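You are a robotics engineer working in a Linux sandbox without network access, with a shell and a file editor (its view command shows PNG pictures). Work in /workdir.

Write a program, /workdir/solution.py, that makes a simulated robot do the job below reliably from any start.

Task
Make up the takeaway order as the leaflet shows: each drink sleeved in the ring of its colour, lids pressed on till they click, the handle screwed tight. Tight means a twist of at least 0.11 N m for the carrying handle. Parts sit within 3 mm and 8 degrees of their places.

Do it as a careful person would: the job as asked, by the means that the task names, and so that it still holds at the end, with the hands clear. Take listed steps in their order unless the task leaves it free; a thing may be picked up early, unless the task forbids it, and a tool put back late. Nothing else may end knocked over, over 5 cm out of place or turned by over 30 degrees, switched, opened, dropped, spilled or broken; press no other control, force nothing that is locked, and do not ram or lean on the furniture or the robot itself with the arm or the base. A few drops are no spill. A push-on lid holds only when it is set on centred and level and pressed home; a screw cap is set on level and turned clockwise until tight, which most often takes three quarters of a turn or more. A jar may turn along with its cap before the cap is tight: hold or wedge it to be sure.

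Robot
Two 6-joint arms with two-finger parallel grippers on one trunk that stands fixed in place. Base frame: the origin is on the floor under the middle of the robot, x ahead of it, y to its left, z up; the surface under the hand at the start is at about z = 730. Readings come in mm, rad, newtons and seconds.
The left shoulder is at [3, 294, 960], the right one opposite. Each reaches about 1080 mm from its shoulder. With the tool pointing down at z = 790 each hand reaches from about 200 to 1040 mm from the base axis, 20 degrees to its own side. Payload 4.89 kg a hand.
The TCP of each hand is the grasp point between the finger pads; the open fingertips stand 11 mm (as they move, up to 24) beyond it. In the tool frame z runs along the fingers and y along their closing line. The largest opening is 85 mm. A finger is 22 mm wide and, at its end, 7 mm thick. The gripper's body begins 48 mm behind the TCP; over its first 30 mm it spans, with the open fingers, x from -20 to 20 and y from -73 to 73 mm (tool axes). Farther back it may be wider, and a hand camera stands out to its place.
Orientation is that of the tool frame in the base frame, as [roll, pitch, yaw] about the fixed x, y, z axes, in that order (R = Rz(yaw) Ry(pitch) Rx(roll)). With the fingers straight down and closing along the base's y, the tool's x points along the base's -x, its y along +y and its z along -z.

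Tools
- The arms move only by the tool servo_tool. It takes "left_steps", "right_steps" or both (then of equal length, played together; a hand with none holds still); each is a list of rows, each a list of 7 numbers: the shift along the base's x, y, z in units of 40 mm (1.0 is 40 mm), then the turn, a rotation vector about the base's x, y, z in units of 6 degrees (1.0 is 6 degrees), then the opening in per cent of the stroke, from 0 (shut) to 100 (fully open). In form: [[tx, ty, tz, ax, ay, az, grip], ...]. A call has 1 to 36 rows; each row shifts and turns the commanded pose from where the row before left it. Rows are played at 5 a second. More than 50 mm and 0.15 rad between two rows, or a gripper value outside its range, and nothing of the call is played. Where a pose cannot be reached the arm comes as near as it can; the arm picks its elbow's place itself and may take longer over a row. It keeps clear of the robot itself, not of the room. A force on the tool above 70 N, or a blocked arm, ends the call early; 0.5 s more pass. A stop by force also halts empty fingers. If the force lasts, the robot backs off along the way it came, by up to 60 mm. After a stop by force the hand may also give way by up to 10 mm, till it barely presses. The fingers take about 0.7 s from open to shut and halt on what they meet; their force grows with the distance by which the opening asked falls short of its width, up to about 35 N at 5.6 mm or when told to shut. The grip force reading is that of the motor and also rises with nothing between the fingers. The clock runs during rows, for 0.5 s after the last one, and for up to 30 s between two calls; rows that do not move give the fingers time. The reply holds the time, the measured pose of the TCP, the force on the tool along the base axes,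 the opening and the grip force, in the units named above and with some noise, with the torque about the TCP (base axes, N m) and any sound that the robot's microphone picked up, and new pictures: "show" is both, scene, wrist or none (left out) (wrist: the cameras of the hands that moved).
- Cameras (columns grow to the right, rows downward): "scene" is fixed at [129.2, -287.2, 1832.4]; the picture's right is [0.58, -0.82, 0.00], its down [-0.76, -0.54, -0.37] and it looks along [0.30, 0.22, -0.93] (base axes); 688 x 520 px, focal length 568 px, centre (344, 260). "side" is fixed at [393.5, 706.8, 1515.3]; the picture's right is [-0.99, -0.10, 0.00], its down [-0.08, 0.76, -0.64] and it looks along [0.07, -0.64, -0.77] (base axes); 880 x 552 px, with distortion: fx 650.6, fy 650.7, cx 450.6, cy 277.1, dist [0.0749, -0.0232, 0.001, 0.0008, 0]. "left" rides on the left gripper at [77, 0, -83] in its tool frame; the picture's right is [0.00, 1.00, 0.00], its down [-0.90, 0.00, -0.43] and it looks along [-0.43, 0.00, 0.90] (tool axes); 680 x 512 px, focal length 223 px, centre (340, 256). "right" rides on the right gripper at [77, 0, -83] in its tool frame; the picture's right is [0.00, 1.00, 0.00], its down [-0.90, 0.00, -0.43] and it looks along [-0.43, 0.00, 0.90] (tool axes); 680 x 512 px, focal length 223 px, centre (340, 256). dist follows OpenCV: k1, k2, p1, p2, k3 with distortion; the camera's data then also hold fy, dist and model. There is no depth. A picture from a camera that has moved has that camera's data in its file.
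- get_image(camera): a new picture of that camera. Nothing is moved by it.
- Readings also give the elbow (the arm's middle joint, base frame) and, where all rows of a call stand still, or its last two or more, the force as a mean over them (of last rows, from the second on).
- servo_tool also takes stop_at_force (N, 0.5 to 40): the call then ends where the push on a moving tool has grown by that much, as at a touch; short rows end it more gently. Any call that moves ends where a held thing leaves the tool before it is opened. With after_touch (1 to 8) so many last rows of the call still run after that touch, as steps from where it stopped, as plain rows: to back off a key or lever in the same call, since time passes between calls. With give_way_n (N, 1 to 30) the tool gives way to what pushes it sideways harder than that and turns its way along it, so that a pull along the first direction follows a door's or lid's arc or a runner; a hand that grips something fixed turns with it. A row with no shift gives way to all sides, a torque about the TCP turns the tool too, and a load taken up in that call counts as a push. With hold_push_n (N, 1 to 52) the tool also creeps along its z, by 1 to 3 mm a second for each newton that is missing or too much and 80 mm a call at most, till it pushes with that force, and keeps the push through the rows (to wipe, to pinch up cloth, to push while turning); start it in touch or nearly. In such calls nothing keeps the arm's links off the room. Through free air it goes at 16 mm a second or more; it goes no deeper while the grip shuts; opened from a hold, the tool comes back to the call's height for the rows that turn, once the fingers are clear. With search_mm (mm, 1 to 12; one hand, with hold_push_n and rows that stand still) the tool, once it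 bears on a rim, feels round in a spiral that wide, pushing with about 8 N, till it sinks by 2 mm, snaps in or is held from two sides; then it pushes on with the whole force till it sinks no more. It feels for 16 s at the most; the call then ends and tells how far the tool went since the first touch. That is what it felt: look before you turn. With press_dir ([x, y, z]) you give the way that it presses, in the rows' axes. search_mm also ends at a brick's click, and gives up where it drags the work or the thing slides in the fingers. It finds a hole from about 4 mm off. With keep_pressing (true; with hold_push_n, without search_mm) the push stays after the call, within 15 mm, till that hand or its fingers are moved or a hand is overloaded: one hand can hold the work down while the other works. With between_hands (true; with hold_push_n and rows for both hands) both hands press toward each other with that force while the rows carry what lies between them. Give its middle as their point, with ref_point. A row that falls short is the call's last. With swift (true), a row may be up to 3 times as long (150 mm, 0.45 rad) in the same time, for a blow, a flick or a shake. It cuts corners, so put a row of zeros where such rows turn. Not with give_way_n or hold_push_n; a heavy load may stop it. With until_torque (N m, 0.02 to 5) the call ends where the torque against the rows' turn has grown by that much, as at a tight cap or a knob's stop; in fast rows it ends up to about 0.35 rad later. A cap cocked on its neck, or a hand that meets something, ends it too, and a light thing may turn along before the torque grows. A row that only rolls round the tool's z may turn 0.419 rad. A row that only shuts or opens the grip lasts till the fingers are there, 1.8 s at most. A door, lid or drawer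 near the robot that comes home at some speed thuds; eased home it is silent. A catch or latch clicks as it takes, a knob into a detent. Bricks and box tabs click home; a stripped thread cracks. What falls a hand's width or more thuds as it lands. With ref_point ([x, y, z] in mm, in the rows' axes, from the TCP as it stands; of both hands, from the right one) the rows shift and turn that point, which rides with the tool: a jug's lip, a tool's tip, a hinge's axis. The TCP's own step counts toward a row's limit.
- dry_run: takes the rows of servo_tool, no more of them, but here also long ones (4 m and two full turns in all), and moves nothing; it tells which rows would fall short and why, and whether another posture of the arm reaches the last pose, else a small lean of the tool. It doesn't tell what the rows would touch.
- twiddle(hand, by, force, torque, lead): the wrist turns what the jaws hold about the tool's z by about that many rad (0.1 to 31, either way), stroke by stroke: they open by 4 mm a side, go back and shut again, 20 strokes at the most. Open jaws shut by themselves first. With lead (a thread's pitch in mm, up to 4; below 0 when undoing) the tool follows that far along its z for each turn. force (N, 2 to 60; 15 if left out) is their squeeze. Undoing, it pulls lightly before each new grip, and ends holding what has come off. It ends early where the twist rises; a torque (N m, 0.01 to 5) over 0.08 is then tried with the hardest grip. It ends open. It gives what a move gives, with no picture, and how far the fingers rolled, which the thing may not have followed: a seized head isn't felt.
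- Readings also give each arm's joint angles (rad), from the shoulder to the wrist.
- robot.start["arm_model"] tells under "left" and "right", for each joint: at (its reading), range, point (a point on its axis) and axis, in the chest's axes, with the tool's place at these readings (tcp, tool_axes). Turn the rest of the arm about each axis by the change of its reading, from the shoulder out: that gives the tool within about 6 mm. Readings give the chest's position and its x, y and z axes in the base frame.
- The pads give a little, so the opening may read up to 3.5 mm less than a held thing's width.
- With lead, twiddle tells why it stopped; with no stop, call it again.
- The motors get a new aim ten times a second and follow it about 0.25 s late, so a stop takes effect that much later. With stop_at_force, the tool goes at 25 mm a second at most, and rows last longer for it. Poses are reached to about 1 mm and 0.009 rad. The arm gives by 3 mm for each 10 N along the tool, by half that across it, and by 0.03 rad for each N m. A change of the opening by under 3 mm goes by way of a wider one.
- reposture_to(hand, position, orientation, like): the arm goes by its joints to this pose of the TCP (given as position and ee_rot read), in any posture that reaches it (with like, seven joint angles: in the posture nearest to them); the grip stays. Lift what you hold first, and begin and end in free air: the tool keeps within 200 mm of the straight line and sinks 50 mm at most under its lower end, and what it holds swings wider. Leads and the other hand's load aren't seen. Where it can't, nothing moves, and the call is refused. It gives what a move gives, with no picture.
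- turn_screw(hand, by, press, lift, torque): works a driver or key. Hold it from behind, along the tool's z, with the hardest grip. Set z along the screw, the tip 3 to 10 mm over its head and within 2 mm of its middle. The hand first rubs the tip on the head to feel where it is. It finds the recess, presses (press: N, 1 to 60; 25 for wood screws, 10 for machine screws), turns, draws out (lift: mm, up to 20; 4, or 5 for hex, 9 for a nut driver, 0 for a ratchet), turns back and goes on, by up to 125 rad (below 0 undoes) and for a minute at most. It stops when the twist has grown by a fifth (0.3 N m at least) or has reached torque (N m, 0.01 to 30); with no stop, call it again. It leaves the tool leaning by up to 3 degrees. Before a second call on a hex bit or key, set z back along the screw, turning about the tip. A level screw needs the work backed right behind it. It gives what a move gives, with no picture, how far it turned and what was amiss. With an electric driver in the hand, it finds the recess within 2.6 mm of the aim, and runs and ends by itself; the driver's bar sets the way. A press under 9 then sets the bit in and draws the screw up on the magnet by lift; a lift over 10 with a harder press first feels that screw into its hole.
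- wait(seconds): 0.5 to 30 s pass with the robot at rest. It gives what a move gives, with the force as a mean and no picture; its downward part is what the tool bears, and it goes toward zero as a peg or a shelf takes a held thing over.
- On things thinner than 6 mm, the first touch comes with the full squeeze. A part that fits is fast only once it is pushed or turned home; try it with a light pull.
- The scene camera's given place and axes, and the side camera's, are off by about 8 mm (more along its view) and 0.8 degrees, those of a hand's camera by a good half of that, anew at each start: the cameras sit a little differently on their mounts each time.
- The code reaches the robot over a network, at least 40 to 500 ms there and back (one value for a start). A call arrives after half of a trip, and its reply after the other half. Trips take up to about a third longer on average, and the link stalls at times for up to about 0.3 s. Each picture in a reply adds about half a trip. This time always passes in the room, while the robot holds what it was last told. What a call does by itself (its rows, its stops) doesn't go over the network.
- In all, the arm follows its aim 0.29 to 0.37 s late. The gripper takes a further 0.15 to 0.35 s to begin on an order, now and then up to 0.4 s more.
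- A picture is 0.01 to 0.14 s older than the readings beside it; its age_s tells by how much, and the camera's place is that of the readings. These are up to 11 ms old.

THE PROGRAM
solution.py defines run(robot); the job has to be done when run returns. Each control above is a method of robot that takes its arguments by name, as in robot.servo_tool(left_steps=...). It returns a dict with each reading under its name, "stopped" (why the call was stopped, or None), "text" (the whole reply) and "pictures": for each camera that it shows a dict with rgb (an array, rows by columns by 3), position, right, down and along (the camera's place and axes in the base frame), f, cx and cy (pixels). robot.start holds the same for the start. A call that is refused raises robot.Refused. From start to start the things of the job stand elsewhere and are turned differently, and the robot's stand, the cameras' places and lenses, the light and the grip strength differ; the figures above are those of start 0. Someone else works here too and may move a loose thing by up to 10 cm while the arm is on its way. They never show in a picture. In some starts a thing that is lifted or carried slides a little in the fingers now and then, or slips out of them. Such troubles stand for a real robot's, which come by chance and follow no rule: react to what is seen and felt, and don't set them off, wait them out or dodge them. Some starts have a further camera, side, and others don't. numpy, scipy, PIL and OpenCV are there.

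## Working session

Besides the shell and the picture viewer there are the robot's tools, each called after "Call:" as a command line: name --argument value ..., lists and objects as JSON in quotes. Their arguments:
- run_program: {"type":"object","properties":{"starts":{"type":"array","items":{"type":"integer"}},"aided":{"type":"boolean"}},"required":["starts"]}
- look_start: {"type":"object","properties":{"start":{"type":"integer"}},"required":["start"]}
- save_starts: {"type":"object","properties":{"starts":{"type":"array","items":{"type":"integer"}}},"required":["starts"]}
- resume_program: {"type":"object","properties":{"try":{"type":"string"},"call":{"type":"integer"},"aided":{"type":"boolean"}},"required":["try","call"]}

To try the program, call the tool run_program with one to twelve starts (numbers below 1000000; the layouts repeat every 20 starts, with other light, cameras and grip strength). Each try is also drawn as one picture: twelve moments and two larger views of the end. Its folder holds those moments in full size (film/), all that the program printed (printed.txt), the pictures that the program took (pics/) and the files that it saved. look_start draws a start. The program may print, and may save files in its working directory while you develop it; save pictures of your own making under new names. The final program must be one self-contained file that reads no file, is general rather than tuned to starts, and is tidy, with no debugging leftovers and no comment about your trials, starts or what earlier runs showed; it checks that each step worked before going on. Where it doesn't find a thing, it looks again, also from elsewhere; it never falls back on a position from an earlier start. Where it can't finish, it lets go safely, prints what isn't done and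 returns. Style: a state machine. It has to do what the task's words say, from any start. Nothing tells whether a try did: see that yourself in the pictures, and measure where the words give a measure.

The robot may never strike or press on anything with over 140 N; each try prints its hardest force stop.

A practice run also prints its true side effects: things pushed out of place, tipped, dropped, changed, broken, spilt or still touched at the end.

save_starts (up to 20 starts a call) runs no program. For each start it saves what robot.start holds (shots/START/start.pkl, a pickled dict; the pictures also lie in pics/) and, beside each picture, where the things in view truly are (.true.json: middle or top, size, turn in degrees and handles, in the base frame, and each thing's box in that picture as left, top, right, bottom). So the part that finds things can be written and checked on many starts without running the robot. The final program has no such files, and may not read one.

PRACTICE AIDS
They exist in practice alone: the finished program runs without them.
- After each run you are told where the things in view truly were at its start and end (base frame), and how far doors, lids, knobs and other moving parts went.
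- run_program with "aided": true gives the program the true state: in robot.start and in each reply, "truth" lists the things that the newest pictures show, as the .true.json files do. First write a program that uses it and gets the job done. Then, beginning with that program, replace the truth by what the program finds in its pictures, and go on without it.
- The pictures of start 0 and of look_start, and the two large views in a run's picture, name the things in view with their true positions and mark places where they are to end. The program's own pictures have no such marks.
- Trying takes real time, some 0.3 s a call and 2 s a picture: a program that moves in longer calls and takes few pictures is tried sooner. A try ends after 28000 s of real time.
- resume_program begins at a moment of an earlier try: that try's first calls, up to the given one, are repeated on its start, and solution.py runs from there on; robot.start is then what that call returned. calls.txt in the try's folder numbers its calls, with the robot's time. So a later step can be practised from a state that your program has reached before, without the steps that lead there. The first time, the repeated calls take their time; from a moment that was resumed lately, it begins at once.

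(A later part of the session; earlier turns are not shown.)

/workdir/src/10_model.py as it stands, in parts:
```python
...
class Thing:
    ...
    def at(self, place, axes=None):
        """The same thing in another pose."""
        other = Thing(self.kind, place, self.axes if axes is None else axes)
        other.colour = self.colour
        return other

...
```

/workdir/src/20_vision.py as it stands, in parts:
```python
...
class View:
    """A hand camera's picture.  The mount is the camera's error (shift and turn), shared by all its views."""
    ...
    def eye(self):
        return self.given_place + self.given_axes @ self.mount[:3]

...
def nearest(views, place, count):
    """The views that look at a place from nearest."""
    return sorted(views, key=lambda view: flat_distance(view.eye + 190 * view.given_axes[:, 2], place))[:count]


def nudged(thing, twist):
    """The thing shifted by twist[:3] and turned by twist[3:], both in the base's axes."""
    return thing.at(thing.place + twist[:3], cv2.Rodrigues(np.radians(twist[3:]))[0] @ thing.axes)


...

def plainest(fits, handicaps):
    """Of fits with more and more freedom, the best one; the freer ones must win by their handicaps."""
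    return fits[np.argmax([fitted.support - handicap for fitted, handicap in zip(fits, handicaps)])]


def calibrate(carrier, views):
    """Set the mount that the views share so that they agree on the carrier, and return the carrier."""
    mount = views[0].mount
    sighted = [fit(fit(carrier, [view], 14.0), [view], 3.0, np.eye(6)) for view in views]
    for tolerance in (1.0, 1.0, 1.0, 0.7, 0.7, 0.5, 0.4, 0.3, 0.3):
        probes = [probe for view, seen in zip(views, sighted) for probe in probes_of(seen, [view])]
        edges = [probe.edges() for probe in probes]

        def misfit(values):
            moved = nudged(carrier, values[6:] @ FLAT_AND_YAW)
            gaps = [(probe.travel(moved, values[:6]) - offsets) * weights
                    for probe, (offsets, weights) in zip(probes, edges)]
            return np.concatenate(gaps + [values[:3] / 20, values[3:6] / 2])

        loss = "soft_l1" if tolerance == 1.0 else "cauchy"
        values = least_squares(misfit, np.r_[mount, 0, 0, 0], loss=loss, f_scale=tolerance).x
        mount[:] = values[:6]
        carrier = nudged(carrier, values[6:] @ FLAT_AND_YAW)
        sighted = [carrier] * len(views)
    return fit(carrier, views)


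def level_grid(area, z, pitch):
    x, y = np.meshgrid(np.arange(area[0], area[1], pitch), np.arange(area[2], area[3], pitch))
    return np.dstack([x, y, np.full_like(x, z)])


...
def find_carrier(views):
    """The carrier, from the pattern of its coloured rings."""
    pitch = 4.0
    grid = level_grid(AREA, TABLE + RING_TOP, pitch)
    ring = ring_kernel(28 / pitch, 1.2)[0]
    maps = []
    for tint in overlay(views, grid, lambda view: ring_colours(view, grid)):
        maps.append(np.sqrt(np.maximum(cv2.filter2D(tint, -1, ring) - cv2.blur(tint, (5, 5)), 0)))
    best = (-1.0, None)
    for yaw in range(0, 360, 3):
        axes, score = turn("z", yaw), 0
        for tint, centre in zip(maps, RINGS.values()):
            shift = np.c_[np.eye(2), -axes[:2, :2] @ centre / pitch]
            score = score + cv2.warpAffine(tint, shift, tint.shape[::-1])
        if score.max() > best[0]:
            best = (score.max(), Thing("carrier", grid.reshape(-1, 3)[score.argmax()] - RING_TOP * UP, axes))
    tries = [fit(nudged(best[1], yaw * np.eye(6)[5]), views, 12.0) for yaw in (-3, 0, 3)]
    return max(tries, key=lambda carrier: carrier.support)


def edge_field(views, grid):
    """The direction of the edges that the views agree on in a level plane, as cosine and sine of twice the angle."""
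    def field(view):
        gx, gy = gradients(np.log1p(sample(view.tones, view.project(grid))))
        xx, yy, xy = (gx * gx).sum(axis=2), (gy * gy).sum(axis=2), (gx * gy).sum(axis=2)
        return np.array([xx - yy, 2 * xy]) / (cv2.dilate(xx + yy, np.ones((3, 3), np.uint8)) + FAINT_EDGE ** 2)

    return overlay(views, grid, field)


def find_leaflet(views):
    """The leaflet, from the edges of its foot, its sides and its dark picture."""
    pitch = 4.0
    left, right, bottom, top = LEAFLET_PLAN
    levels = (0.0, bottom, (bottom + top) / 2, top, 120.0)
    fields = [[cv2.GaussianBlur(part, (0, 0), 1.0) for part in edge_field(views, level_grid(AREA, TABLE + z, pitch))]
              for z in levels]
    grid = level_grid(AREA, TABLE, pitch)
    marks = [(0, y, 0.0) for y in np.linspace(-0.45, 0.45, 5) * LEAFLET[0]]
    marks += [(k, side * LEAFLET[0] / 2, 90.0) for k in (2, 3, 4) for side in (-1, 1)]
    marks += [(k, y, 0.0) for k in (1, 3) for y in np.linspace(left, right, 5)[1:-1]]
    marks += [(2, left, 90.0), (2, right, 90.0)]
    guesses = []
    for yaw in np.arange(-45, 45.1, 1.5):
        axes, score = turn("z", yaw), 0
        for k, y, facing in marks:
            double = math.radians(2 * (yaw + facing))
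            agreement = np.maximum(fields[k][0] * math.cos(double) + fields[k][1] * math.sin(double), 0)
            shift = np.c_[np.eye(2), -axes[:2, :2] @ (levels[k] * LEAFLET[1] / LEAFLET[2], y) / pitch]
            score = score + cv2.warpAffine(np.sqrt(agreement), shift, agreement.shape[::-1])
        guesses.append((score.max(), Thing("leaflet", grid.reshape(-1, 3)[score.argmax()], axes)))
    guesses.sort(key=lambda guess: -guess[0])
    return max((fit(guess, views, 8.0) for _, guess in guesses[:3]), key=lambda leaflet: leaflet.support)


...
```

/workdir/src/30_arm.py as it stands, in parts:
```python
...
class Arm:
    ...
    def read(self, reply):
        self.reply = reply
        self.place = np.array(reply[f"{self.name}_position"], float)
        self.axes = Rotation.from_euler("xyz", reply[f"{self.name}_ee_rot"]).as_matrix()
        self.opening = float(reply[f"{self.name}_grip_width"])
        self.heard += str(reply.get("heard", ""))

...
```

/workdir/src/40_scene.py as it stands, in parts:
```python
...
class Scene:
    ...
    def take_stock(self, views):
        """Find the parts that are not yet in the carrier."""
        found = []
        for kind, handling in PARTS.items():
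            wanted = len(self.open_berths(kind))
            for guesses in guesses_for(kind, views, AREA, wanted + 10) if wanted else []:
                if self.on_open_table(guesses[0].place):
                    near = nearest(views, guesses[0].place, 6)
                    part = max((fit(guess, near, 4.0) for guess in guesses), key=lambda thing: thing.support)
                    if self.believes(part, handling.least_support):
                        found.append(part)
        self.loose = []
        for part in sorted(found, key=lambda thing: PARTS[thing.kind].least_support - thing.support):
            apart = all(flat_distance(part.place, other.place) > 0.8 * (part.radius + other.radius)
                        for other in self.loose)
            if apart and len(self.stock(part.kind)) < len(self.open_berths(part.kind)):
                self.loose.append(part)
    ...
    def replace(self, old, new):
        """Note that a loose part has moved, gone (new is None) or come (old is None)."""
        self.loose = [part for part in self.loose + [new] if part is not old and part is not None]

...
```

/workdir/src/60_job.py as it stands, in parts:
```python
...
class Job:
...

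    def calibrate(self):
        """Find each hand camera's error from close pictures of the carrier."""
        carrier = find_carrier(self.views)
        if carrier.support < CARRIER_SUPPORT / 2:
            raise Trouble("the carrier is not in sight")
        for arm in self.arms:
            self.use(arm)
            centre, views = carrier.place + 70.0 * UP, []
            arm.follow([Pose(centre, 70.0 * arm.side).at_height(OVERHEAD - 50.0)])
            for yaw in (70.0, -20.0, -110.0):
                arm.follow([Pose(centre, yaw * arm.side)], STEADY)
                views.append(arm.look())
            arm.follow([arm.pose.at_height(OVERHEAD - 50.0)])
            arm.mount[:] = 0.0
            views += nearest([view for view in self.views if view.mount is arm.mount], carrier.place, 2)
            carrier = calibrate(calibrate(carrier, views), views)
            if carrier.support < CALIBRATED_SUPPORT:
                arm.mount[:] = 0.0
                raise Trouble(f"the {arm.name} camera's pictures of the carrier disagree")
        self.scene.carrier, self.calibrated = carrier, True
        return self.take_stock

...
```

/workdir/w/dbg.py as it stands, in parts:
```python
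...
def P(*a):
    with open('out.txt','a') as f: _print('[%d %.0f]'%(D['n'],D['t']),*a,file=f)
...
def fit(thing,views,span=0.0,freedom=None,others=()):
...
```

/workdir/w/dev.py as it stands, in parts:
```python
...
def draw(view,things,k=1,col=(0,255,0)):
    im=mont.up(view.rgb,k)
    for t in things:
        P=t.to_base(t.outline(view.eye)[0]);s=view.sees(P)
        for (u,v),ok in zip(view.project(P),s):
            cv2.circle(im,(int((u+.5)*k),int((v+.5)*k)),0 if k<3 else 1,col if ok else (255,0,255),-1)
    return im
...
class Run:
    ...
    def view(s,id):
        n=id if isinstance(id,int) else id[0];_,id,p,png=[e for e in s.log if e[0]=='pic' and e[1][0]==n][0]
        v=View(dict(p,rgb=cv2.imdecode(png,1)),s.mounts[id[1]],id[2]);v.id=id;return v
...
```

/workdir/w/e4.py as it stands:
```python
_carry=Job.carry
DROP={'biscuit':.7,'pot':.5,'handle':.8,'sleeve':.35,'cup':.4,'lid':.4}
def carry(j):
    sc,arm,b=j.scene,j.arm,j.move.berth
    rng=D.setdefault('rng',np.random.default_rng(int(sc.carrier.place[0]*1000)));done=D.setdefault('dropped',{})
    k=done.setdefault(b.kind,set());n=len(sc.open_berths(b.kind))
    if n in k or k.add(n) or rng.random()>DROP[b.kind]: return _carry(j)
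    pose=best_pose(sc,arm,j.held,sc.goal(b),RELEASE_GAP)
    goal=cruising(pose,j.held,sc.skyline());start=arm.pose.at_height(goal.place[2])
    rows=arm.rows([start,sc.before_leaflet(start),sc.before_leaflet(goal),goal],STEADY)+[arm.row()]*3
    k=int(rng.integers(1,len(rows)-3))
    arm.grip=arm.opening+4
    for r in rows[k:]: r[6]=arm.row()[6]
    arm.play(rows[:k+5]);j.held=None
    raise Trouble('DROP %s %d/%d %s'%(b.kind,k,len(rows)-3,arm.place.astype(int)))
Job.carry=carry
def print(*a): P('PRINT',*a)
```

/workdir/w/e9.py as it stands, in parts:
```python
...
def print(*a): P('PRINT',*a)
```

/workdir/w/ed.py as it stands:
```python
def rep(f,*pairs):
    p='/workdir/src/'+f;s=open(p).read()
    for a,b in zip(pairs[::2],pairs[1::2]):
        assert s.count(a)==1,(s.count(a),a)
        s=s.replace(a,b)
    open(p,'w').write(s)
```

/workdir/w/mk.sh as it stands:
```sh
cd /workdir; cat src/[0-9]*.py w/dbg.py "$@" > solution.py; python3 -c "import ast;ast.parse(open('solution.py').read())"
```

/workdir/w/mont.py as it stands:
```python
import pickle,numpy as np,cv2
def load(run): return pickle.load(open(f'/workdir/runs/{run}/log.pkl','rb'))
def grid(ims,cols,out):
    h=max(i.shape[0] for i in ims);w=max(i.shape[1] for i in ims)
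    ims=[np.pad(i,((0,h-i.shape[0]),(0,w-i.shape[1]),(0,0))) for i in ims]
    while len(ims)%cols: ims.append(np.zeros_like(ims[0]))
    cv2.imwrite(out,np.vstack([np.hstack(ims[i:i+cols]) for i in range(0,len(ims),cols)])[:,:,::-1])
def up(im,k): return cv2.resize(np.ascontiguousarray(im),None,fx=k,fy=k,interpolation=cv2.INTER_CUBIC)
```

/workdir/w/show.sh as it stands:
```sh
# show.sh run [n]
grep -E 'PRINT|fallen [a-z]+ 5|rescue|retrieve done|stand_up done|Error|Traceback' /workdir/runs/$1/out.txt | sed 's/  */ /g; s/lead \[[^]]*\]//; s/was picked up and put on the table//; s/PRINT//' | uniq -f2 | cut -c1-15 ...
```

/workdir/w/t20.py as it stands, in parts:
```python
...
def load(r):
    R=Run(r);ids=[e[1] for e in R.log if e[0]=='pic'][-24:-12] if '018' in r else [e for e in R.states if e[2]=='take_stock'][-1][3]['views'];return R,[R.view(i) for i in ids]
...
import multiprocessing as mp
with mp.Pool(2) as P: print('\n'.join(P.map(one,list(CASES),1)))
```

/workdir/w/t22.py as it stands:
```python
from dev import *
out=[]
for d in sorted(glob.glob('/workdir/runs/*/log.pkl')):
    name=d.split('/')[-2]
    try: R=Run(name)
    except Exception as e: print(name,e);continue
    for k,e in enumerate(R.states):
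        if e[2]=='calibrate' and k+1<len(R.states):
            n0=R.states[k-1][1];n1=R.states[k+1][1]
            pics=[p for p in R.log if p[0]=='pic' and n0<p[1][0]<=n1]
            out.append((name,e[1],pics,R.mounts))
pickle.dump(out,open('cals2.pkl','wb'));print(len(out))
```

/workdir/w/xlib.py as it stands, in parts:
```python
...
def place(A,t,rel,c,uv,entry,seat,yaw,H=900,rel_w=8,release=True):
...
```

```bash
cd /workdir/w; awk -F'[[ ]' '($2>=37&&$2<=45)||($2>=83&&$2<=94)' ../runs/025_start112/out.txt | grep -v 'dry' | sed 's/  */ /g' | cut -c1-150 | head -30; python3 - <<'EOF'
from dev import *
R=Run('025_start112')
for n in list(range(40,46))+list(range(88,95)):
    e=R.calls[n];r=e[3];print(n,e[2],r['left_position'],r['left_contact_force'],r['left_moment'],np.round(r['left_joint angles'],2))
EOF
```

```text
[37 2567] plan yaw 16 pitch -70 room 45.0 reach 108
[38 2567] plan yaw 16 pitch -70 room 45.0 reach 108
[40 2574] check_hold lid [589. 344.3 914.8] yaw 69.7 tilt 64.8 sup 0.97 d [ 0.3 -0.1 0.8] w 63.6
[40 2574] check_hold lid [588.6 344.6 914.4] yaw 69.7 tilt 64.8 sup 0.91 d [-0. 0.4 1.2] w 63.6
[40 2574] check_hold lid [589.7 344.6 916. ] yaw 69.7 tilt 64.8 sup 0.96 d [ 1.1 0.1 -0.3] w 63.6
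[40 2574] check_hold lid [589.8 344.6 916.3] yaw 69.2 tilt 64.3 sup 1.00 d [ 1.4 0.1 -0.5] w 63.6
[43 2586] stop row 17 (left hand): touch; [598.5 348. 778.2] [0.6, 0.2, 0.1] [-0.02, -0.01, 0.0] 63.6
[45 2589] PRINT A fallen lid was picked up and put on the table.
[45 2589] stand_up done [598.3 347.7 823.1] yaw 16 pitch -70 w 75.9 0.1 
[83 2683] plan yaw 5 pitch -70 room 57.7 reach 142
[84 2683] plan yaw 5 pitch -70 room 57.7 reach 142
[86 2691] check_hold lid [545.3 330.7 913.6] yaw 59.2 tilt 65.0 sup 0.94 d [ 0.4 -0.2 1. ] w 63.6
[86 2691] check_hold lid [545. 329.5 913. ] yaw 59.2 tilt 65.0 sup 0.91 d [-0. -1.4 1.6] w 63.6
[86 2691] check_hold lid [546.2 330.3 915.1] yaw 59.2 tilt 65.0 sup 0.97 d [ 1.5 -0.7 -0.4] w 63.6
[86 2691] check_hold lid [546.2 330.3 915.3] yaw 58.6 tilt 64.5 sup 1.00 d [ 1.7 -0.7 -0.3] w 63.6
[92 2709] stop row 32 (left hand): touch; [553.4 331.2 762.3] [0.2, 0.3, 0.7] [-0.01, 0.03, 0.01] 63.6
[94 2712] PRINT A fallen lid was picked up and put on the table.
[94 2712] stand_up done [552.7 330.9 806.4] yaw 6 pitch -71 w 75.7 0.1 
40 {'show': 'wrist'} [597.3, 347.5, 917.3] [0.3, 0.7, -0.6] [-0.02, 0.01, -0.01] [-0.17  0.92  0.    0.97  0.67  1.46  0.04]
41 {'stop_at_force': 4.0} [598.7, 349.1, 794.0] [-0.1, -0.7, -0.3] [0.0, -0.02, 0.0] [-0.17  1.06  0.    1.04  0.88  1.46  0.04]
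42 {} [598.2, 348.0, 792.8] [0.3, 0.9, -0.8] [0.02, 0.02, 0.01] [-0.17  1.06  0.    1.04  0.88  1.46  0.04]
43 {'stop_at_force': 3.0} [598.5, 348.0, 778.2] [0.6, 0.2, 0.1] [-0.02, -0.01, 0.0] [-0.17  1.08  0.    1.04  0.91  1.46  0.04]
44 {} [598.5, 347.9, 778.7] [-1.0, -0.6, 2.2] [0.08, -0.16, 0.02] [-0.17  1.08  0.    1.04  0.9   1.46  0.04]
45 {} [598.3, 347.7, 823.1] [0.1, 0.0, -0.1] [0.0, -0.01, 0.0] [-0.16  1.02  0.    1.03  0.83  1.47  0.04]
88 {} [553.8, 330.6, 792.7] [-0.7, -1.1, -0.6] [0.01, -0.01, 0.0] [-0.09  0.99  0.    1.19  0.96  1.57  0.  ]
89 {} [552.1, 331.2, 792.5] [-0.5, 0.4, -0.2] [0.01, -0.01, -0.02] [-0.09  0.99  0.    1.2   0.96  1.57 -0.  ]
90 {} [552.6, 330.3, 793.6] [-0.3, 0.4, -0.1] [-0.03, 0.02, 0.0] [-0.09  0.98  0.    1.2   0.96  1.57 -0.  ]
91 {} [553.2, 331.6, 792.6] [0.2, -0.7, -0.3] [0.02, 0.03, -0.01] [-0.09  0.99  0.    1.19  0.95  1.57  0.  ]
92 {'stop_at_force': 3.0} [553.4, 331.2, 762.3] [0.2, 0.3, 0.7] [-0.01, 0.03, 0.01] [-0.09  1.04  0.    1.18  0.99  1.57  0.  ]
93 {} [553.4, 331.2, 762.3] [1.3, 0.0, -0.3] [0.0, 0.0, -0.01] [-0.09  1.04  0.    1.18  0.99  1.57  0.  ]
94 {} [552.7, 330.9, 806.4] [-1.0, -0.2, 0.4] [-0.03, 0.04, 0.0] [-0.09  0.97  0.    1.19  0.93  1.57  0.  ]
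```

```bash
cd /workdir/w; sh mk.sh w/e4.py
```

```text
(no output)
```

Call:
run_program --starts '[124,125,126,127,128,133]'

```text
start 124: the program ran to its end; ended at 2390 s after 1081 calls; force stops 0; side effects: none; picture: runs/026_start124/film.png
truly, at the start (base frame, mm): cup carrier middle [635.0, 10.0, 742.0], turned -87.0 degrees; cup sleeve middle [660.0, 328.0, 747.0], turned 114.0 degrees; espresso cup middle [706.0, -519.0, 763.0], turned 157.0 degrees; cream pot middle [756.0, 429.0, 742.0], turned -145.0 degrees; cup sleeve middle [447.0, -388.0, 747.0], turned 25.0 degrees; decaf cup middle [742.0, 240.0, 763.0], turned 77.0 degrees; cream pot middle [542.0, -388.0, 742.0], turned 167.0 degrees; cup sleeve middle [500.0, 269.0, 747.0], turned -94.0 degrees; macchiato cup middle [450.0, 474.0, 763.0], turned -83.0 degrees; cream pot middle [575.0, 220.0, 742.0], turned 92.0 degrees; cup sleeve middle [720.0, -337.0, 747.0], turned -147.0 degrees; mocha cup middle [624.0, -291.0, 763.0], turned -69.0 degrees; cream pot middle [739.0, -257.0, 742.0], turned 70.0 degrees; wrapped biscuit middle [421.0, 95.0, 761.0], turned -59.0 degrees; wrapped biscuit middle [462.0, 26.0, 761.0], turned -59.0 degrees; sip lid middle [422.0, 350.0, 738.0], turned 4.0 degrees
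truly, at the end (base frame, mm): cup carrier middle [636.0, 9.0, 742.0], turned -87.0 degrees; cup sleeve middle [682.0, 64.0, 762.0], turned 36.0 degrees; espresso cup middle [682.0, 63.0, 770.0], turned -74.0 degrees; cream pot middle [661.0, 133.0, 749.0], turned 177.0 degrees; cup sleeve middle [590.0, -45.0, 762.0], turned -151.0 degrees; decaf cup middle [686.0, -41.0, 770.0], turned -1.0 degrees; cream pot middle [610.0, -115.0, 749.0], turned -7.0 degrees; cup sleeve middle [585.0, 58.0, 762.0], turned 179.0 degrees; macchiato cup middle [586.0, 58.0, 770.0], turned 163.0 degrees; cream pot middle [598.0, 129.0, 749.0], turned 2.0 degrees; cup sleeve middle [686.0, -41.0, 762.0], turned 128.0 degrees; mocha cup middle [590.0, -46.0, 770.0], turned 24.0 degrees; cream pot middle [674.0, -110.0, 749.0], turned 88.0 degrees; wrapped biscuit middle [567.0, 6.0, 763.0], turned -87.0 degrees; wrapped biscuit middle [706.0, 13.0, 763.0], turned -87.0 degrees; sip lid middle [682.0, 63.0, 807.0], turned 2.0 degrees

start 125: the program ran to its end; ended at 932 s after 430 calls; force stops 0; side effects: none; picture: runs/026_start125/film.png
truly, at the start (base frame, mm): cup carrier middle [595.0, 80.0, 742.0], turned -90.0 degrees; cup sleeve middle [576.0, 393.0, 747.0], turned 82.0 degrees; espresso cup middle [842.0, -179.0, 763.0], turned -135.0 degrees; cream pot middle [474.0, 571.0, 742.0], turned -104.0 degrees; cup sleeve middle [554.0, -150.0, 747.0], turned -161.0 degrees; decaf cup middle [457.0, 379.0, 763.0], turned -161.0 degrees; cream pot middle [465.0, -406.0, 742.0], turned 102.0 degrees; cup sleeve middle [441.0, 244.0, 747.0], turned -18.0 degrees; macchiato cup middle [694.0, 467.0, 763.0], turned 159.0 degrees; cream pot middle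 [675.0, 552.0, 742.0], turned 173.0 degrees; cup sleeve middle [698.0, -256.0, 747.0], turned -4.0 degrees; mocha cup middle [532.0, -232.0, 763.0], turned 178.0 degrees; cream pot middle [575.0, -433.0, 742.0], turned 64.0 degrees; wrapped biscuit middle [412.0, 115.0, 761.0], turned -86.0 degrees; wrapped biscuit middle [418.0, 36.0, 761.0], turned -86.0 degrees; sip lid middle [667.0, 300.0, 738.0], turned -122.0 degrees
truly, at the end (base frame, mm): cup carrier middle [595.0, 80.0, 742.0], turned -90.0 degrees; cup sleeve middle [576.0, 393.0, 747.0], turned 82.0 degrees; espresso cup middle [842.0, -179.0, 763.0], turned -135.0 degrees; cream pot middle [474.0, 571.0, 742.0], turned -104.0 degrees; cup sleeve middle [554.0, -150.0, 747.0], turned -161.0 degrees; decaf cup middle [457.0, 379.0, 763.0], turned -161.0 degrees; cream pot middle [465.0, -406.0, 742.0], turned 102.0 degrees; cup sleeve middle [441.0, 244.0, 747.0], turned -18.0 degrees; macchiato cup middle [694.0, 467.0, 763.0], turned 159.0 degrees; cream pot middle [675.0, 552.0, 742.0], turned 173.0 degrees; cup sleeve middle [698.0, -256.0, 747.0], turned -4.0 degrees; mocha cup middle [532.0, -232.0, 763.0], turned 178.0 degrees; cream pot middle [575.0, -433.0, 742.0], turned 64.0 degrees; wrapped biscuit middle [412.0, 115.0, 761.0], turned -86.0 degrees; wrapped biscuit middle [418.0, 36.0, 761.0], turned -86.0 degrees; sip lid middle [667.0, 300.0, 738.0], turned -122.0 degrees

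start 126: the program ran to its end; ended at 3105 s after 1234 calls; force stops 0; side effects: none; picture: runs/026_start126/film.png
truly, at the start (base frame, mm): cup carrier middle [633.0, -17.0, 742.0], turned -90.0 degrees; cup sleeve middle [524.0, 440.0, 747.0], turned 172.0 degrees; espresso cup middle [668.0, -353.0, 763.0], turned 45.0 degrees; cream pot middle [769.0, 444.0, 742.0], turned 94.0 degrees; cup sleeve middle [543.0, -269.0, 747.0], turned 120.0 degrees; decaf cup middle [836.0, 285.0, 763.0], turned 117.0 degrees; cream pot middle [612.0, -449.0, 742.0], turned 44.0 degrees; cup sleeve middle [448.0, 210.0, 747.0], turned 90.0 degrees; macchiato cup middle [558.0, 185.0, 763.0], turned 5.0 degrees; cream pot middle [667.0, 262.0, 742.0], turned -164.0 degrees; cup sleeve middle [863.0, -299.0, 747.0], turned 68.0 degrees; mocha cup middle [726.0, -237.0, 763.0], turned -111.0 degrees; cream pot middle [776.0, -65.0, 742.0], turned 149.0 degrees; wrapped biscuit middle [468.0, -41.0, 761.0], turned -98.0 degrees; wrapped biscuit middle [457.0, -120.0, 761.0], turned -98.0 degrees; sip lid middle [461.0, 102.0, 738.0], turned 141.0 degrees
truly, at the end (base frame, mm): cup carrier middle [633.0, -17.0, 742.0], turned -90.0 degrees; cup sleeve middle [524.0, 440.0, 747.0], turned 172.0 degrees; espresso cup middle [668.0, -353.0, 763.0], turned 45.0 degrees; cream pot middle [665.0, 105.0, 749.0], turned -92.0 degrees; cup sleeve middle [585.0, -69.0, 762.0], turned -145.0 degrees; decaf cup middle [836.0, 285.0, 763.0], turned 117.0 degrees; cream pot middle [601.0, -138.0, 749.0], turned -64.0 degrees; cup sleeve middle [547.0, 90.0, 754.0], turned 55.0 degrees; macchiato cup middle [558.0, 185.0, 763.0], turned 5.0 degrees;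 cream pot middle [601.0, 105.0, 749.0], turned 62.0 degrees; cup sleeve middle [682.0, -69.0, 762.0], turned 128.0 degrees; mocha cup middle [726.0, -237.0, 763.0], turned -111.0 degrees; cream pot middle [666.0, -138.0, 749.0], turned -129.0 degrees; wrapped biscuit middle [703.0, -16.0, 763.0], turned -90.0 degrees; wrapped biscuit middle [563.0, -18.0, 763.0], turned -90.0 degrees; sip lid middle [461.0, 102.0, 738.0], turned 141.0 degrees

start 127: the program ran to its end; ended at 1744 s after 403 calls; force stops 0; side effects: order biscuit on the floor; picture: runs/026_start127/film.png
truly, at the start (base frame, mm): cup carrier middle [712.0, -47.0, 742.0], turned -100.0 degrees; cup sleeve middle [834.0, 253.0, 747.0], turned -72.0 degrees; espresso cup middle [709.0, -605.0, 763.0], turned -131.0 degrees; cream pot middle [521.0, 146.0, 742.0], turned 174.0 degrees; cup sleeve middle [875.0, -317.0, 747.0], turned 168.0 degrees; decaf cup middle [730.0, 255.0, 763.0], turned -83.0 degrees; cream pot middle [618.0, -584.0, 742.0], turned -161.0 degrees; cup sleeve middle [767.0, 373.0, 747.0], turned -105.0 degrees; macchiato cup middle [631.0, 301.0, 763.0], turned 21.0 degrees; cream pot middle [586.0, 381.0, 742.0], turned 6.0 degrees; cup sleeve middle [891.0, -458.0, 747.0], turned 113.0 degrees; mocha cup middle [735.0, -513.0, 763.0], turned -168.0 degrees; cream pot middle [769.0, -369.0, 742.0], turned 25.0 degrees; wrapped biscuit middle [490.0, -66.0, 761.0], turned -88.0 degrees; wrapped biscuit middle [493.0, -146.0, 761.0], turned -88.0 degrees; sip lid middle [506.0, 69.0, 738.0], turned -169.0 degrees
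truly, at the end (base frame, mm): cup carrier middle [712.0, -47.0, 742.0], turned -100.0 degrees; cup sleeve middle [834.0, 253.0, 747.0], turned -72.0 degrees; espresso cup middle [709.0, -605.0, 763.0], turned -131.0 degrees; cream pot middle [521.0, 146.0, 742.0], turned 174.0 degrees; cup sleeve middle [875.0, -317.0, 747.0], turned 168.0 degrees; decaf cup middle [730.0, 255.0, 763.0], turned -83.0 degrees; cream pot middle [618.0, -584.0, 742.0], turned -161.0 degrees; cup sleeve middle [767.0, 373.0, 747.0], turned -105.0 degrees; macchiato cup middle [631.0, 301.0, 763.0], turned 21.0 degrees; cream pot middle [586.0, 381.0, 742.0], turned 6.0 degrees; cup sleeve middle [891.0, -458.0, 747.0], turned 113.0 degrees; mocha cup middle [735.0, -513.0, 763.0], turned -168.0 degrees; cream pot middle [769.0, -369.0, 742.0], turned 25.0 degrees; wrapped biscuit middle [344.0, -225.0, 5.0], turned -3.0 degrees; wrapped biscuit middle [493.0, -146.0, 761.0], turned -88.0 degrees; sip lid middle [506.0, 69.0, 738.0], turned -169.0 degrees

start 128: the program ran to its end; ended at 3038 s after 1212 calls; force stops 0; side effects: none; picture: runs/026_start128/film.png
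truly, at the start (base frame, mm): cup carrier middle [574.0, 38.0, 742.0], turned -88.0 degrees; cup sleeve middle [617.0, 440.0, 747.0], turned -31.0 degrees; espresso cup middle [611.0, -309.0, 763.0], turned -54.0 degrees; cream pot middle [516.0, 424.0, 742.0], turned 111.0 degrees; cup sleeve middle [340.0, -110.0, 747.0], turned 131.0 degrees; decaf cup middle [352.0, 145.0, 763.0], turned -79.0 degrees; cream pot middle [463.0, -405.0, 742.0], turned 168.0 degrees; cup sleeve middle [657.0, 340.0, 747.0], turned -36.0 degrees; macchiato cup middle [510.0, 507.0, 763.0], turned 144.0 degrees; cream pot middle [356.0, 286.0, 742.0], turned -62.0 degrees; cup sleeve middle [499.0, -297.0, 747.0], turned 19.0 degrees; mocha cup middle [636.0, -192.0, 763.0], turned 91.0 degrees; cream pot middle [753.0, -277.0, 742.0], turned 157.0 degrees; wrapped biscuit middle [392.0, 64.0, 761.0], turned -81.0 degrees; wrapped biscuit middle [405.0, -15.0, 761.0], turned -81.0 degrees; sip lid middle [482.0, 245.0, 738.0], turned -82.0 degrees
truly, at the end (base frame, mm): cup carrier middle [550.0, 43.0, 742.0], turned -90.0 degrees; cup sleeve middle [503.0, 95.0, 762.0], turned -133.0 degrees; espresso cup middle [599.0, 96.0, 770.0], turned 48.0 degrees; cream pot middle [582.0, 166.0, 749.0], turned 1.0 degrees; cup sleeve middle [503.0, -10.0, 762.0], turned -168.0 degrees; decaf cup middle [599.0, -8.0, 770.0], turned -39.0 degrees; cream pot middle [518.0, -79.0, 749.0], turned 98.0 degrees; cup sleeve middle [598.0, 96.0, 762.0], turned -100.0 degrees; macchiato cup middle [503.0, 95.0, 770.0], turned -151.0 degrees; cream pot middle [517.0, 166.0, 749.0], turned -118.0 degrees; cup sleeve middle [599.0, -9.0, 762.0], turned 112.0 degrees; mocha cup middle [503.0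, -10.0, 770.0], turned -38.0 degrees; cream pot middle [583.0, -79.0, 749.0], turned -169.0 degrees; wrapped biscuit middle [621.0, 43.0, 763.0], turned 90.0 degrees; wrapped biscuit middle [481.0, 43.0, 763.0], turned -89.0 degrees; sip lid middle [599.0, 96.0, 807.0], turned -31.0 degrees

start 133: the program ran to its end; ended at 2913 s after 1192 calls; force stops 0; side effects: none; picture: runs/026_start133/film.png
truly, at the start (base frame, mm): cup carrier middle [595.0, -20.0, 742.0], turned -90.0 degrees; cup sleeve middle [625.0, 435.0, 747.0], turned 60.0 degrees; espresso cup middle [676.0, -305.0, 763.0], turned 7.0 degrees; cream pot middle [525.0, 266.0, 742.0], turned -95.0 degrees; cup sleeve middle [862.0, -234.0, 747.0], turned -157.0 degrees; decaf cup middle [731.0, 258.0, 763.0], turned -29.0 degrees; cream pot middle [715.0, -223.0, 742.0], turned -136.0 degrees; cup sleeve middle [621.0, 277.0, 747.0], turned -95.0 degrees; macchiato cup middle [460.0, 467.0, 763.0], turned -37.0 degrees; cream pot middle [407.0, 158.0, 742.0], turned 19.0 degrees; cup sleeve middle [421.0, -370.0, 747.0], turned -69.0 degrees; mocha cup middle [444.0, -241.0, 763.0], turned 142.0 degrees; cream pot middle [625.0, -477.0, 742.0], turned 36.0 degrees; wrapped biscuit middle [395.0, 75.0, 761.0], turned -70.0 degrees; wrapped biscuit middle [421.0, 0.0, 761.0], turned -70.0 degrees; sip lid middle [587.0, 187.0, 738.0], turned 171.0 degrees
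truly, at the end (base frame, mm): cup carrier middle [594.0, -21.0, 742.0], turned -90.0 degrees; cup sleeve middle [546.0, 31.0, 762.0], turned -44.0 degrees; espresso cup middle [641.0, 32.0, 770.0], turned 96.0 degrees; cream pot middle [625.0, 102.0, 749.0], turned -163.0 degrees; cup sleeve middle [642.0, -73.0, 762.0], turned 37.0 degrees; decaf cup middle [642.0, -73.0, 770.0], turned 158.0 degrees; cream pot middle [626.0, -142.0, 749.0], turned -116.0 degrees; cup sleeve middle [642.0, 32.0, 762.0], turned 147.0 degrees; macchiato cup middle [545.0, 31.0, 770.0], turned 51.0 degrees; cream pot middle [562.0, 101.0, 749.0], turned -66.0 degrees; cup sleeve middle [546.0, -73.0, 762.0], turned 129.0 degrees; mocha cup middle [546.0, -72.0, 770.0], turned 43.0 degrees; cream pot middle [563.0, -142.0, 749.0], turned -4.0 degrees; wrapped biscuit middle [523.0, -22.0, 763.0], turned -90.0 degrees; wrapped biscuit middle [664.0, -21.0, 763.0], turned -90.0 degrees; sip lid middle [641.0, 32.0, 807.0], turned -102.0 degrees
```

```bash
cd /workdir/w; for s in 124 125 126 127 128 133; do echo == $s; grep -E 'PRINT|Error' ../runs/026_start$s/out.txt | sed 's/  */ /g; s/PRINT//; s/was picked up and put on the table//; s/In carry: //; s/\[\([0-9]*\) [0-9]*\]/\1/; s/ [0-9]*\/[0-9]* .*//; s/stopped in row.*): //' | cut -c1-60 | uniq -f1 | tr '\n' ';'; echo; done
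```

```text
== 124
50  DROP biscuit;95  A fallen biscuit .;182  DROP pot;276  In search: a pot is not in sight;361  A fallen pot .;412  DROP handle;512  In verify: the handle does not sit in its place;556  DROP sleeve;584  In search: a sleeve is not in sight;627  A fallen sleeve .;768  DROP cup;814  DROP lid;857  A fallen lid .;975  DROP lid;1081  The order is made up.;
== 125
38  In calibrate: the right camera's pictures of the carrier;116  In calibrate: the right camera's pictures of the carrie;430  Not done: biscuit in slot 1; biscuit in slot 2; cream p;
== 126
46  DROP biscuit;90  A fallen biscuit .;182  DROP pot;230  A fallen pot .;327  In take: the fingers missed the pot;358  DROP pot;406  A fallen pot .;456  DROP pot;486  In retrieve: the force on the tool changed by as much a;523  In retrieve: the fingers missed the fallen pot;682  A fallen pot .;776  DROP handle;875  DROP sleeve;971  In search: a sleeve is not in sight;1234  Not done: sleeve at the blue ring; sleeve at the red r;
== 127
47  DROP biscuit;83  In search: a biscuit is not in sight;403  Not done: biscuit in slot 1; biscuit in slot 2; cream p;
== 128
28  In calibrate: the left camera's pictures of the carrier ;78  DROP biscuit;113  In retrieve: the fingers missed the fallen biscuit;140  In approach: the biscuit is not where it was;176  In retrieve: the fingers missed the fallen biscuit;203  In approach: the biscuit is not where it was;267  In retrieve: the fingers missed the fallen biscuit;315  A fallen biscuit .;365  DROP biscuit;409  A fallen biscuit .;458  DROP pot;500  A fallen pot .;597  DROP handle;643  A fallen handle .;678  In search: a handle is not in sight;721  A fallen handle .;913  DROP cup;1090  DROP lid;1118  In take: the fingers met the lid's top;1159  A fallen lid .;1212  The order is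 made up.;
== 133
46  DROP biscuit;94  A fallen biscuit .;228  DROP pot;333  A fallen pot .;383  DROP handle;429  A fallen handle .;550  DROP sleeve;631  DROP cup;652  In search: a cup is not in sight;862  A fallen cup .;909  DROP cup;956  A fallen cup .;1027  DROP cup;1142  DROP lid;1192  The order is made up.;
```

```bash
cd /workdir/w; grep 'calibrate carrier' ../runs/026_start125/out.txt ../runs/026_start128/out.txt | sed 's/  */ /g' | cut -c9-110 | sed -n '1,8p;23,30p'; cat > t32.py <<'EOF'
from dev import *
R=Run('026_start125');pics=[p for p in R.log if p[0]=='pic' and p[1][0]<=38]
M={'left':np.zeros(6),'right':np.zeros(6)}
V=[View(dict(p[2],rgb=cv2.imdecode(p[3],1)),M[p[1][1]],p[1][2]) for p in pics];c=find_carrier(V[:12])
for h in M:
    W=[v for v in V[12:] if v.mount is M[h]]+nearest([v for v in V[:12] if v.mount is M[h]],c.place,2)
    for k in range(3):
        c=calibrate(c,W);print(h,c.place,c.support,M[h],[round(fit(c,[v]).support,2) for v in W])
mont.grid([draw(W[1],[c]),V[13].rgb],2,'a.png')
EOF
python3 t32.py
```

```text
026_start125/out.txt:[28 53] calibrate carrier [595.5 79.7 730. ] yaw -90.0 tilt 0.0 sup 0.97 d [ 0. -
026_start125/out.txt:[28 53] calibrate carrier [595.5 79.7 730. ] yaw -90.0 tilt 0.0 sup 0.97 d [ 0. -
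026_start125/out.txt:[38 79] calibrate carrier [595.4 79.7 730. ] yaw -89.5 tilt 0.0 sup 0.29 d [0. 0.
026_start125/out.txt:[38 79] calibrate carrier [595.2 79.1 730. ] yaw -89.8 tilt 0.0 sup 0.35 d [ 0.1 
026_start125/out.txt:[67 140] calibrate carrier [595.5 79.7 730. ] yaw -90.0 tilt 0.0 sup 0.97 d [ 0. 
026_start125/out.txt:[67 140] calibrate carrier [595.5 79.7 730. ] yaw -90.0 tilt 0.0 sup 0.97 d [ 0. 
026_start125/out.txt:[77 167] calibrate carrier [594. 78.8 730. ] yaw -88.9 tilt 0.0 sup 0.40 d [-0.1 
026_start125/out.txt:[77 167] calibrate carrier [595. 83.3 730. ] yaw -89.8 tilt 0.0 sup 0.45 d [-0. -
026_start125/out.txt:[233 505] calibrate carrier [595.1 80.1 730. ] yaw -87.6 tilt 0.0 sup 0.31 d [ 0.
026_start125/out.txt:[233 505] calibrate carrier [595.1 80. 730. ] yaw -89.8 tilt 0.0 sup 0.34 d [-0. 
026_start125/out.txt:[262 564] calibrate carrier [595.5 79.5 730. ] yaw -89.9 tilt 0.0 sup 0.97 d [ 0.
026_start125/out.txt:[262 564] calibrate carrier [595.5 79.5 730. ] yaw -89.9 tilt 0.0 sup 0.97 d [ 0.
026_start125/out.txt:[272 589] calibrate carrier [595.2 79.9 730. ] yaw -89.2 tilt 0.0 sup 0.30 d [0. 
026_start125/out.txt:[272 589] calibrate carrier [594.9 79.6 730. ] yaw -89.7 tilt 0.0 sup 0.35 d [ 0.
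026_start125/out.txt:[301 647] calibrate carrier [597.7 81.6 730. ] yaw -89.9 tilt 0.0 sup 0.68 d [-0.
026_start125/out.txt:[301 647] calibrate carrier [595.4 79.6 730. ] yaw -89.9 tilt 0.0 sup 0.96 d [0. 
left [595.5   79.67 730.  ] 0.9727299100667247 [ 1.44  1.19  9.19 -0.07 -0.33 -0.31] [0.97, 0.97, 0.96, 0.99, 0.98]
left [595.5   79.67 730.  ] 0.9727299100667247 [ 1.44  1.19  9.19 -0.07 -0.33 -0.31] [0.97, 0.97, 0.96, 0.99, 0.98]
left [595.5   79.67 730.  ] 0.9727299100667247 [ 1.44  1.19  9.19 -0.07 -0.33 -0.31] [0.97, 0.97, 0.96, 0.99, 0.98]
right [595.4   79.71 730.  ] 0.29273894243547266 [-1.74  2.14  0.8   0.37  0.04 -0.88] [0.24, 0.24, 0.29, 0.35, 0.4]
right [595.19  79.11 730.  ] 0.34933767673515137 [ 3.37  2.55  0.49  0.71 -1.81 -0.89] [0.22, 0.21, 0.24, 0.54, 0.76]
right [595.34  78.96 730.  ] 0.3524974484795302 [ 3.69  1.96  0.33  0.63 -1.87 -0.84] [0.25, 0.21, 0.24, 0.54, 0.76]
```

View /workdir/w/a.png

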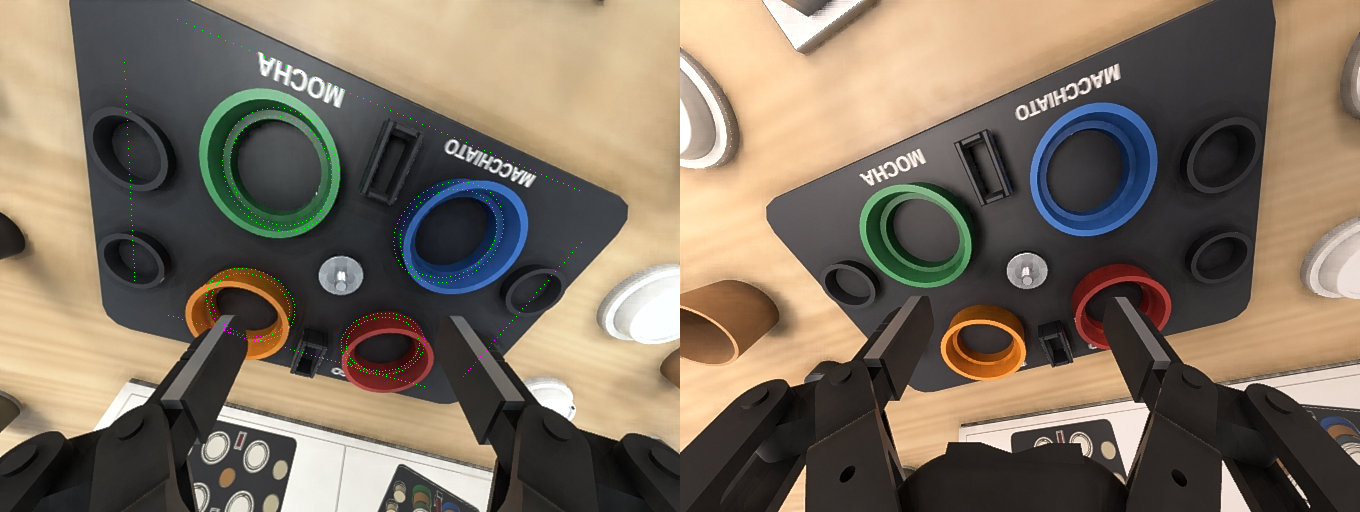

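```bash
cd /workdir/w; grep -h mounts ../runs/*/out.txt | sed 's/.*mounts//; s/\] \[/\n/; s/[][,]//g' | python3 -c "
import sys,numpy as np
m=np.array([l.split() for l in sys.stdin if len(l.split())==6],float);print(len(m),m.mean(0).round(2),m.std(0).round(2),m.min(0),m.max(0))"
cat > p.py <<'EOF'
from ed import rep
s=open('/workdir/src/20_vision.py').read()
a=s.index('def calibrate');b=s.index('def level_grid')
body=s[a:b]
s=s[:a]+s[b:]
body=body.replace('''def calibrate(carrier, views):''','''def carrier_as_seen(view):
    """The carrier's pose by one view alone, whose camera may sit well off its given place."""
    rough = find_carrier([view])
    ray = (rough.place - view.eye) / np.linalg.norm(rough.place - view.eye)
    tries = [fit(rough.at(rough.place + depth * ray), [view], 12.0) for depth in np.arange(-35.0, 36.0, 7.0)]
    return best_of(fit(fit(guess, [view], 3.0, np.eye(6)), [view], 0.0, np.eye(6)) for guess in tries)


def calibrate(carrier, views):''').replace('[fit(fit(carrier, [view], 14.0), [view], 3.0, np.eye(6)) for view in views]','[carrier_as_seen(view) for view in views]')
c=s.index('def edge_field')
open('/workdir/src/20_vision.py','w').write(s[:c]+body+s[c:])
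rep('20_vision.py','''def plainest(''','''def best_of(fits):
    return max(fits, key=lambda thing: thing.support)


def plainest(''','''    tries = [fit(nudged(best[1], yaw * np.eye(6)[5]), views, 12.0) for yaw in (-3, 0, 3)]
    return max(tries, key=lambda carrier: carrier.support)
''','''    return best_of(fit(nudged(best[1], yaw * np.eye(6)[5]), views, 12.0) for yaw in (-3, 0, 3))
''','''max((fit(guess, views, 8.0) for _, guess in guesses[:3]), key=lambda leaflet: leaflet.support)''','best_of(fit(guess, views, 8.0) for _, guess in guesses[:3])')
rep('40_scene.py','max((fit(guess, near, 4.0) for guess in guesses), key=lambda thing: thing.support)','best_of(fit(guess, near, 4.0) for guess in guesses)')
rep('60_job.py','calibrate(calibrate(carrier, views), views)','calibrate(carrier, views)')
EOF
python3 p.py; python3 t22.py | tail -1; cat > t23.py <<'EOF'
import os;os.environ['OMP_NUM_THREADS']=os.environ['OPENBLAS_NUM_THREADS']='1'
from dev import *
cv2.setNumThreads(1)
def one(a):
    k,(name,n,pics,true)=a;rng=np.random.default_rng(k+int(sys.argv[1]));line=''
    M={'left':np.zeros(6),'right':np.zeros(6)}
    E={h:(rng.choice([-1,1],6)*[8,8,24,1.2,1.2,1.2]*rng.uniform(.6,1.2,6)-true[h])*('125' not in name) for h in M}
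    V=[]
    for p in pics:
        d=dict(p[2],rgb=cv2.imdecode(p[3],1));A=np.array([d['right'],d['down'],d['along']]).T;e=E[p[1][1]]
        A=A@cv2.Rodrigues(np.radians(-e[3:]))[0];d['position']=np.array(d['position'])-A@e[:3];d['right'],d['down'],d['along']=A.T
        V.append(View(d,M[p[1][1]],p[1][2]))
    c=find_carrier(V[:12]);line+='%.2f'%c.support
    for h in M:
        close=[v for v in V[12:] if v.mount is M[h]]
        if not close: continue
        t=time.time();c=calibrate(c,close+nearest([v for v in V[:12] if v.mount is M[h]],c.place,2))
        line+=' | %.2f z%.0f %.0fs'%(c.support,M[h][2],time.time()-t)
    return name[9:]+' '+line
C=[c for c in pickle.load(open('cals2.pkl','rb')) if len(c[2])>=15 and not('125' in c[0] and c[1]>110)]
import multiprocessing as mp
with mp.Pool(2) as P: print('; '.join(P.map(one,list(enumerate(C)),1)))
EOF
time timeout 570 python3 t23.py 0
```

```text
78 [ 0.   -0.77  1.13 -0.02  0.04  0.  ] [2.7  2.79 5.3  0.25 0.3  0.31] [ -5.89  -8.38 -17.08  -0.59  -0.75  -0.87] [ 6.52  6.38 13.03  0.52  0.85  0.65]
59
61 0.31 | 0.96 z28 6s | 0.96 z-25 6s; 63 0.26 | 0.97 z20 6s | 0.95 z19 5s; 69 0.34 | 0.97 z-25 5s | 0.97 z-20 5s; 70 0.11 | 0.97 z-21 5s | 0.95 z-25 6s; 71 0.15 | 0.96 z20 6s | 0.64 z-29 6s; 78 0.14 | 0.97 z-20 6s | 0.97 z-27 6s; 0 0.25 | 0.97 z24 6s | 0.96 z26 5s; 24 0.16 | 0.95 z27 6s | 0.94 z22 5s; 25 0.15 | 0.97 z-20 5s | 0.97 z26 5s; 27 0.26 | 0.95 z27 5s | 0.97 z29 6s; 82 0.13 | 0.96 z-16 5s | 0.96 z-26 5s; 84 0.20 | 0.96 z28 5s | 0.96 z17 5s; 85 0.21 | 0.96 z18 6s | 0.98 z20 5s; 86 0.19 | 0.97 z28 5s | 0.95 z26 5s; 87 0.27 | 0.27 z30 5s; 87 0.32 | 0.95 z17 5s | 0.96 z-15 6s; 88 0.30 | 0.97 z15 5s | 0.97 z-28 5s; 92 0.12 | 0.96 z-20 6s | 0.96 z26 5s; 93 0.26 | 0.97 z-23 5s | 0.97 z28 5s; 94 0.09 | 0.96 z-25 5s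 | 0.97 z-25 5s; 95 0.24 | 0.97 z-15 5s | 0.98 z15 5s; 96 0.27 | 0.70 z-26 6s | 0.97 z27 5s; 97 0.14 | 0.96 z28 5s | 0.97 z-18 5s; 0 0.24 | 0.97 z-27 5s | 0.96 z19 5s; 101 0.28 | 0.97 z23 5s; 101 0.31 | 0.97 z17 5s; 101 0.27 | 0.96 z22 5s | 0.97 z17 5s; 103 0.18 | 0.32 z-23 5s | 0.95 z-19 6s; 110 0.27 | 0.96 z-19 5s | 0.95 z-28 5s; 119 0.31 | 0.96 z15 6s | 0.97 z-24 5s; 103 0.12 | 0.44 z30 6s; 103 0.13 | 0.98 z-15 5s | 0.96 z-21 5s; 103 0.25 | 0.98 z28 5s | 0.97 z20 6s; 110 0.30 | 0.96 z-20 5s | 0.95 z-15 5s; 112 0.14 | 0.96 z-26 5s | 0.97 z-27 5s; 119 0.30 | 0.96 z15 5s | 0.97 z14 5s; 124 0.24 | 0.97 z-22 5s | 0.94 z18 5s; 125 0.40 | 0.97 z9 6s | 0.97 z20 6s; 125 0.41 | 0.97 z9 6s | 0.97 z20 6s; 125 0.46 | 0.97 z9 6s | 0.97 z20 6s; 126 0.24 | 0.42 z-23 6s | 0.97 z15 5s; 127 0.25 | 0.93 z19 6s | 0.98 z23 6s; 128 0.33 | 0.39 z29 6s; 128 0.14 | 0.65 z-17 6s | 0.96 z-20 5s; 133 0.25 | 0.97 z27 6s | 0.97 z-25 5s
real	4m28.170s
user	8m37.340s
sys	0m7.868s
```

```bash
cd /workdir/w; python3 - <<'EOF'
s=open('t23.py').read()
s=s.replace("def one(a):","_c=carrier_as_seen;L=[]\ndef carrier_as_seen(v):\n    r=_c(v);L.append(r);return r\ndef one(a):")
s=s.replace("    return name[9:]","        if c.support<.9 or min(r.support for r in L[-5:])<.8: line+=' !!'+' '.join('%.2f/%.0f/%.0f'%(r.support,np.linalg.norm(r.place-c.place),r.tilt) for r in L[-5:])\n    return name[9:]")
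s=s.replace("print('; '.join(P.map(one,list(enumerate(C)),1)))","print('\\n'.join(l for l in P.map(one,list(enumerate(C)),1) if '!!' in l))")
open('t23.py','w').write(s)
EOF
time timeout 570 python3 t23.py 0
```

```text
multiprocessing.pool.RemoteTraceback: 
"""
Traceback (most recent call last):
  File "/workdir/w/t23.py", line 22, in one
    if c.support<.9 or min(r.support for r in L[-5:])<.8: line+=' !!'+' '.join('%.2f/%.0f/%.0f'%(r.support,np.linalg.norm(r.place-c.place),r.tilt) for r in L[-5:])
                       ~~~^^^^^^^^^^^^^^^^^^^^^^^^^^^
ValueError: min() iterable argument is empty
"""

The above exception was the direct cause of the following exception:

Traceback (most recent call last):
  File "/workdir/w/t23.py", line 26, in <module>
    with mp.Pool(2) as P: print('\n'.join(l for l in P.map(one,list(enumerate(C)),1) if '!!' in l))
                                                     ~~~~~^^^^^^^^^^^^^^^^^^^^^^^^^^
ValueError: min() iterable argument is empty

real	2m50.166s
user	5m29.893s
sys	0m5.479s
```

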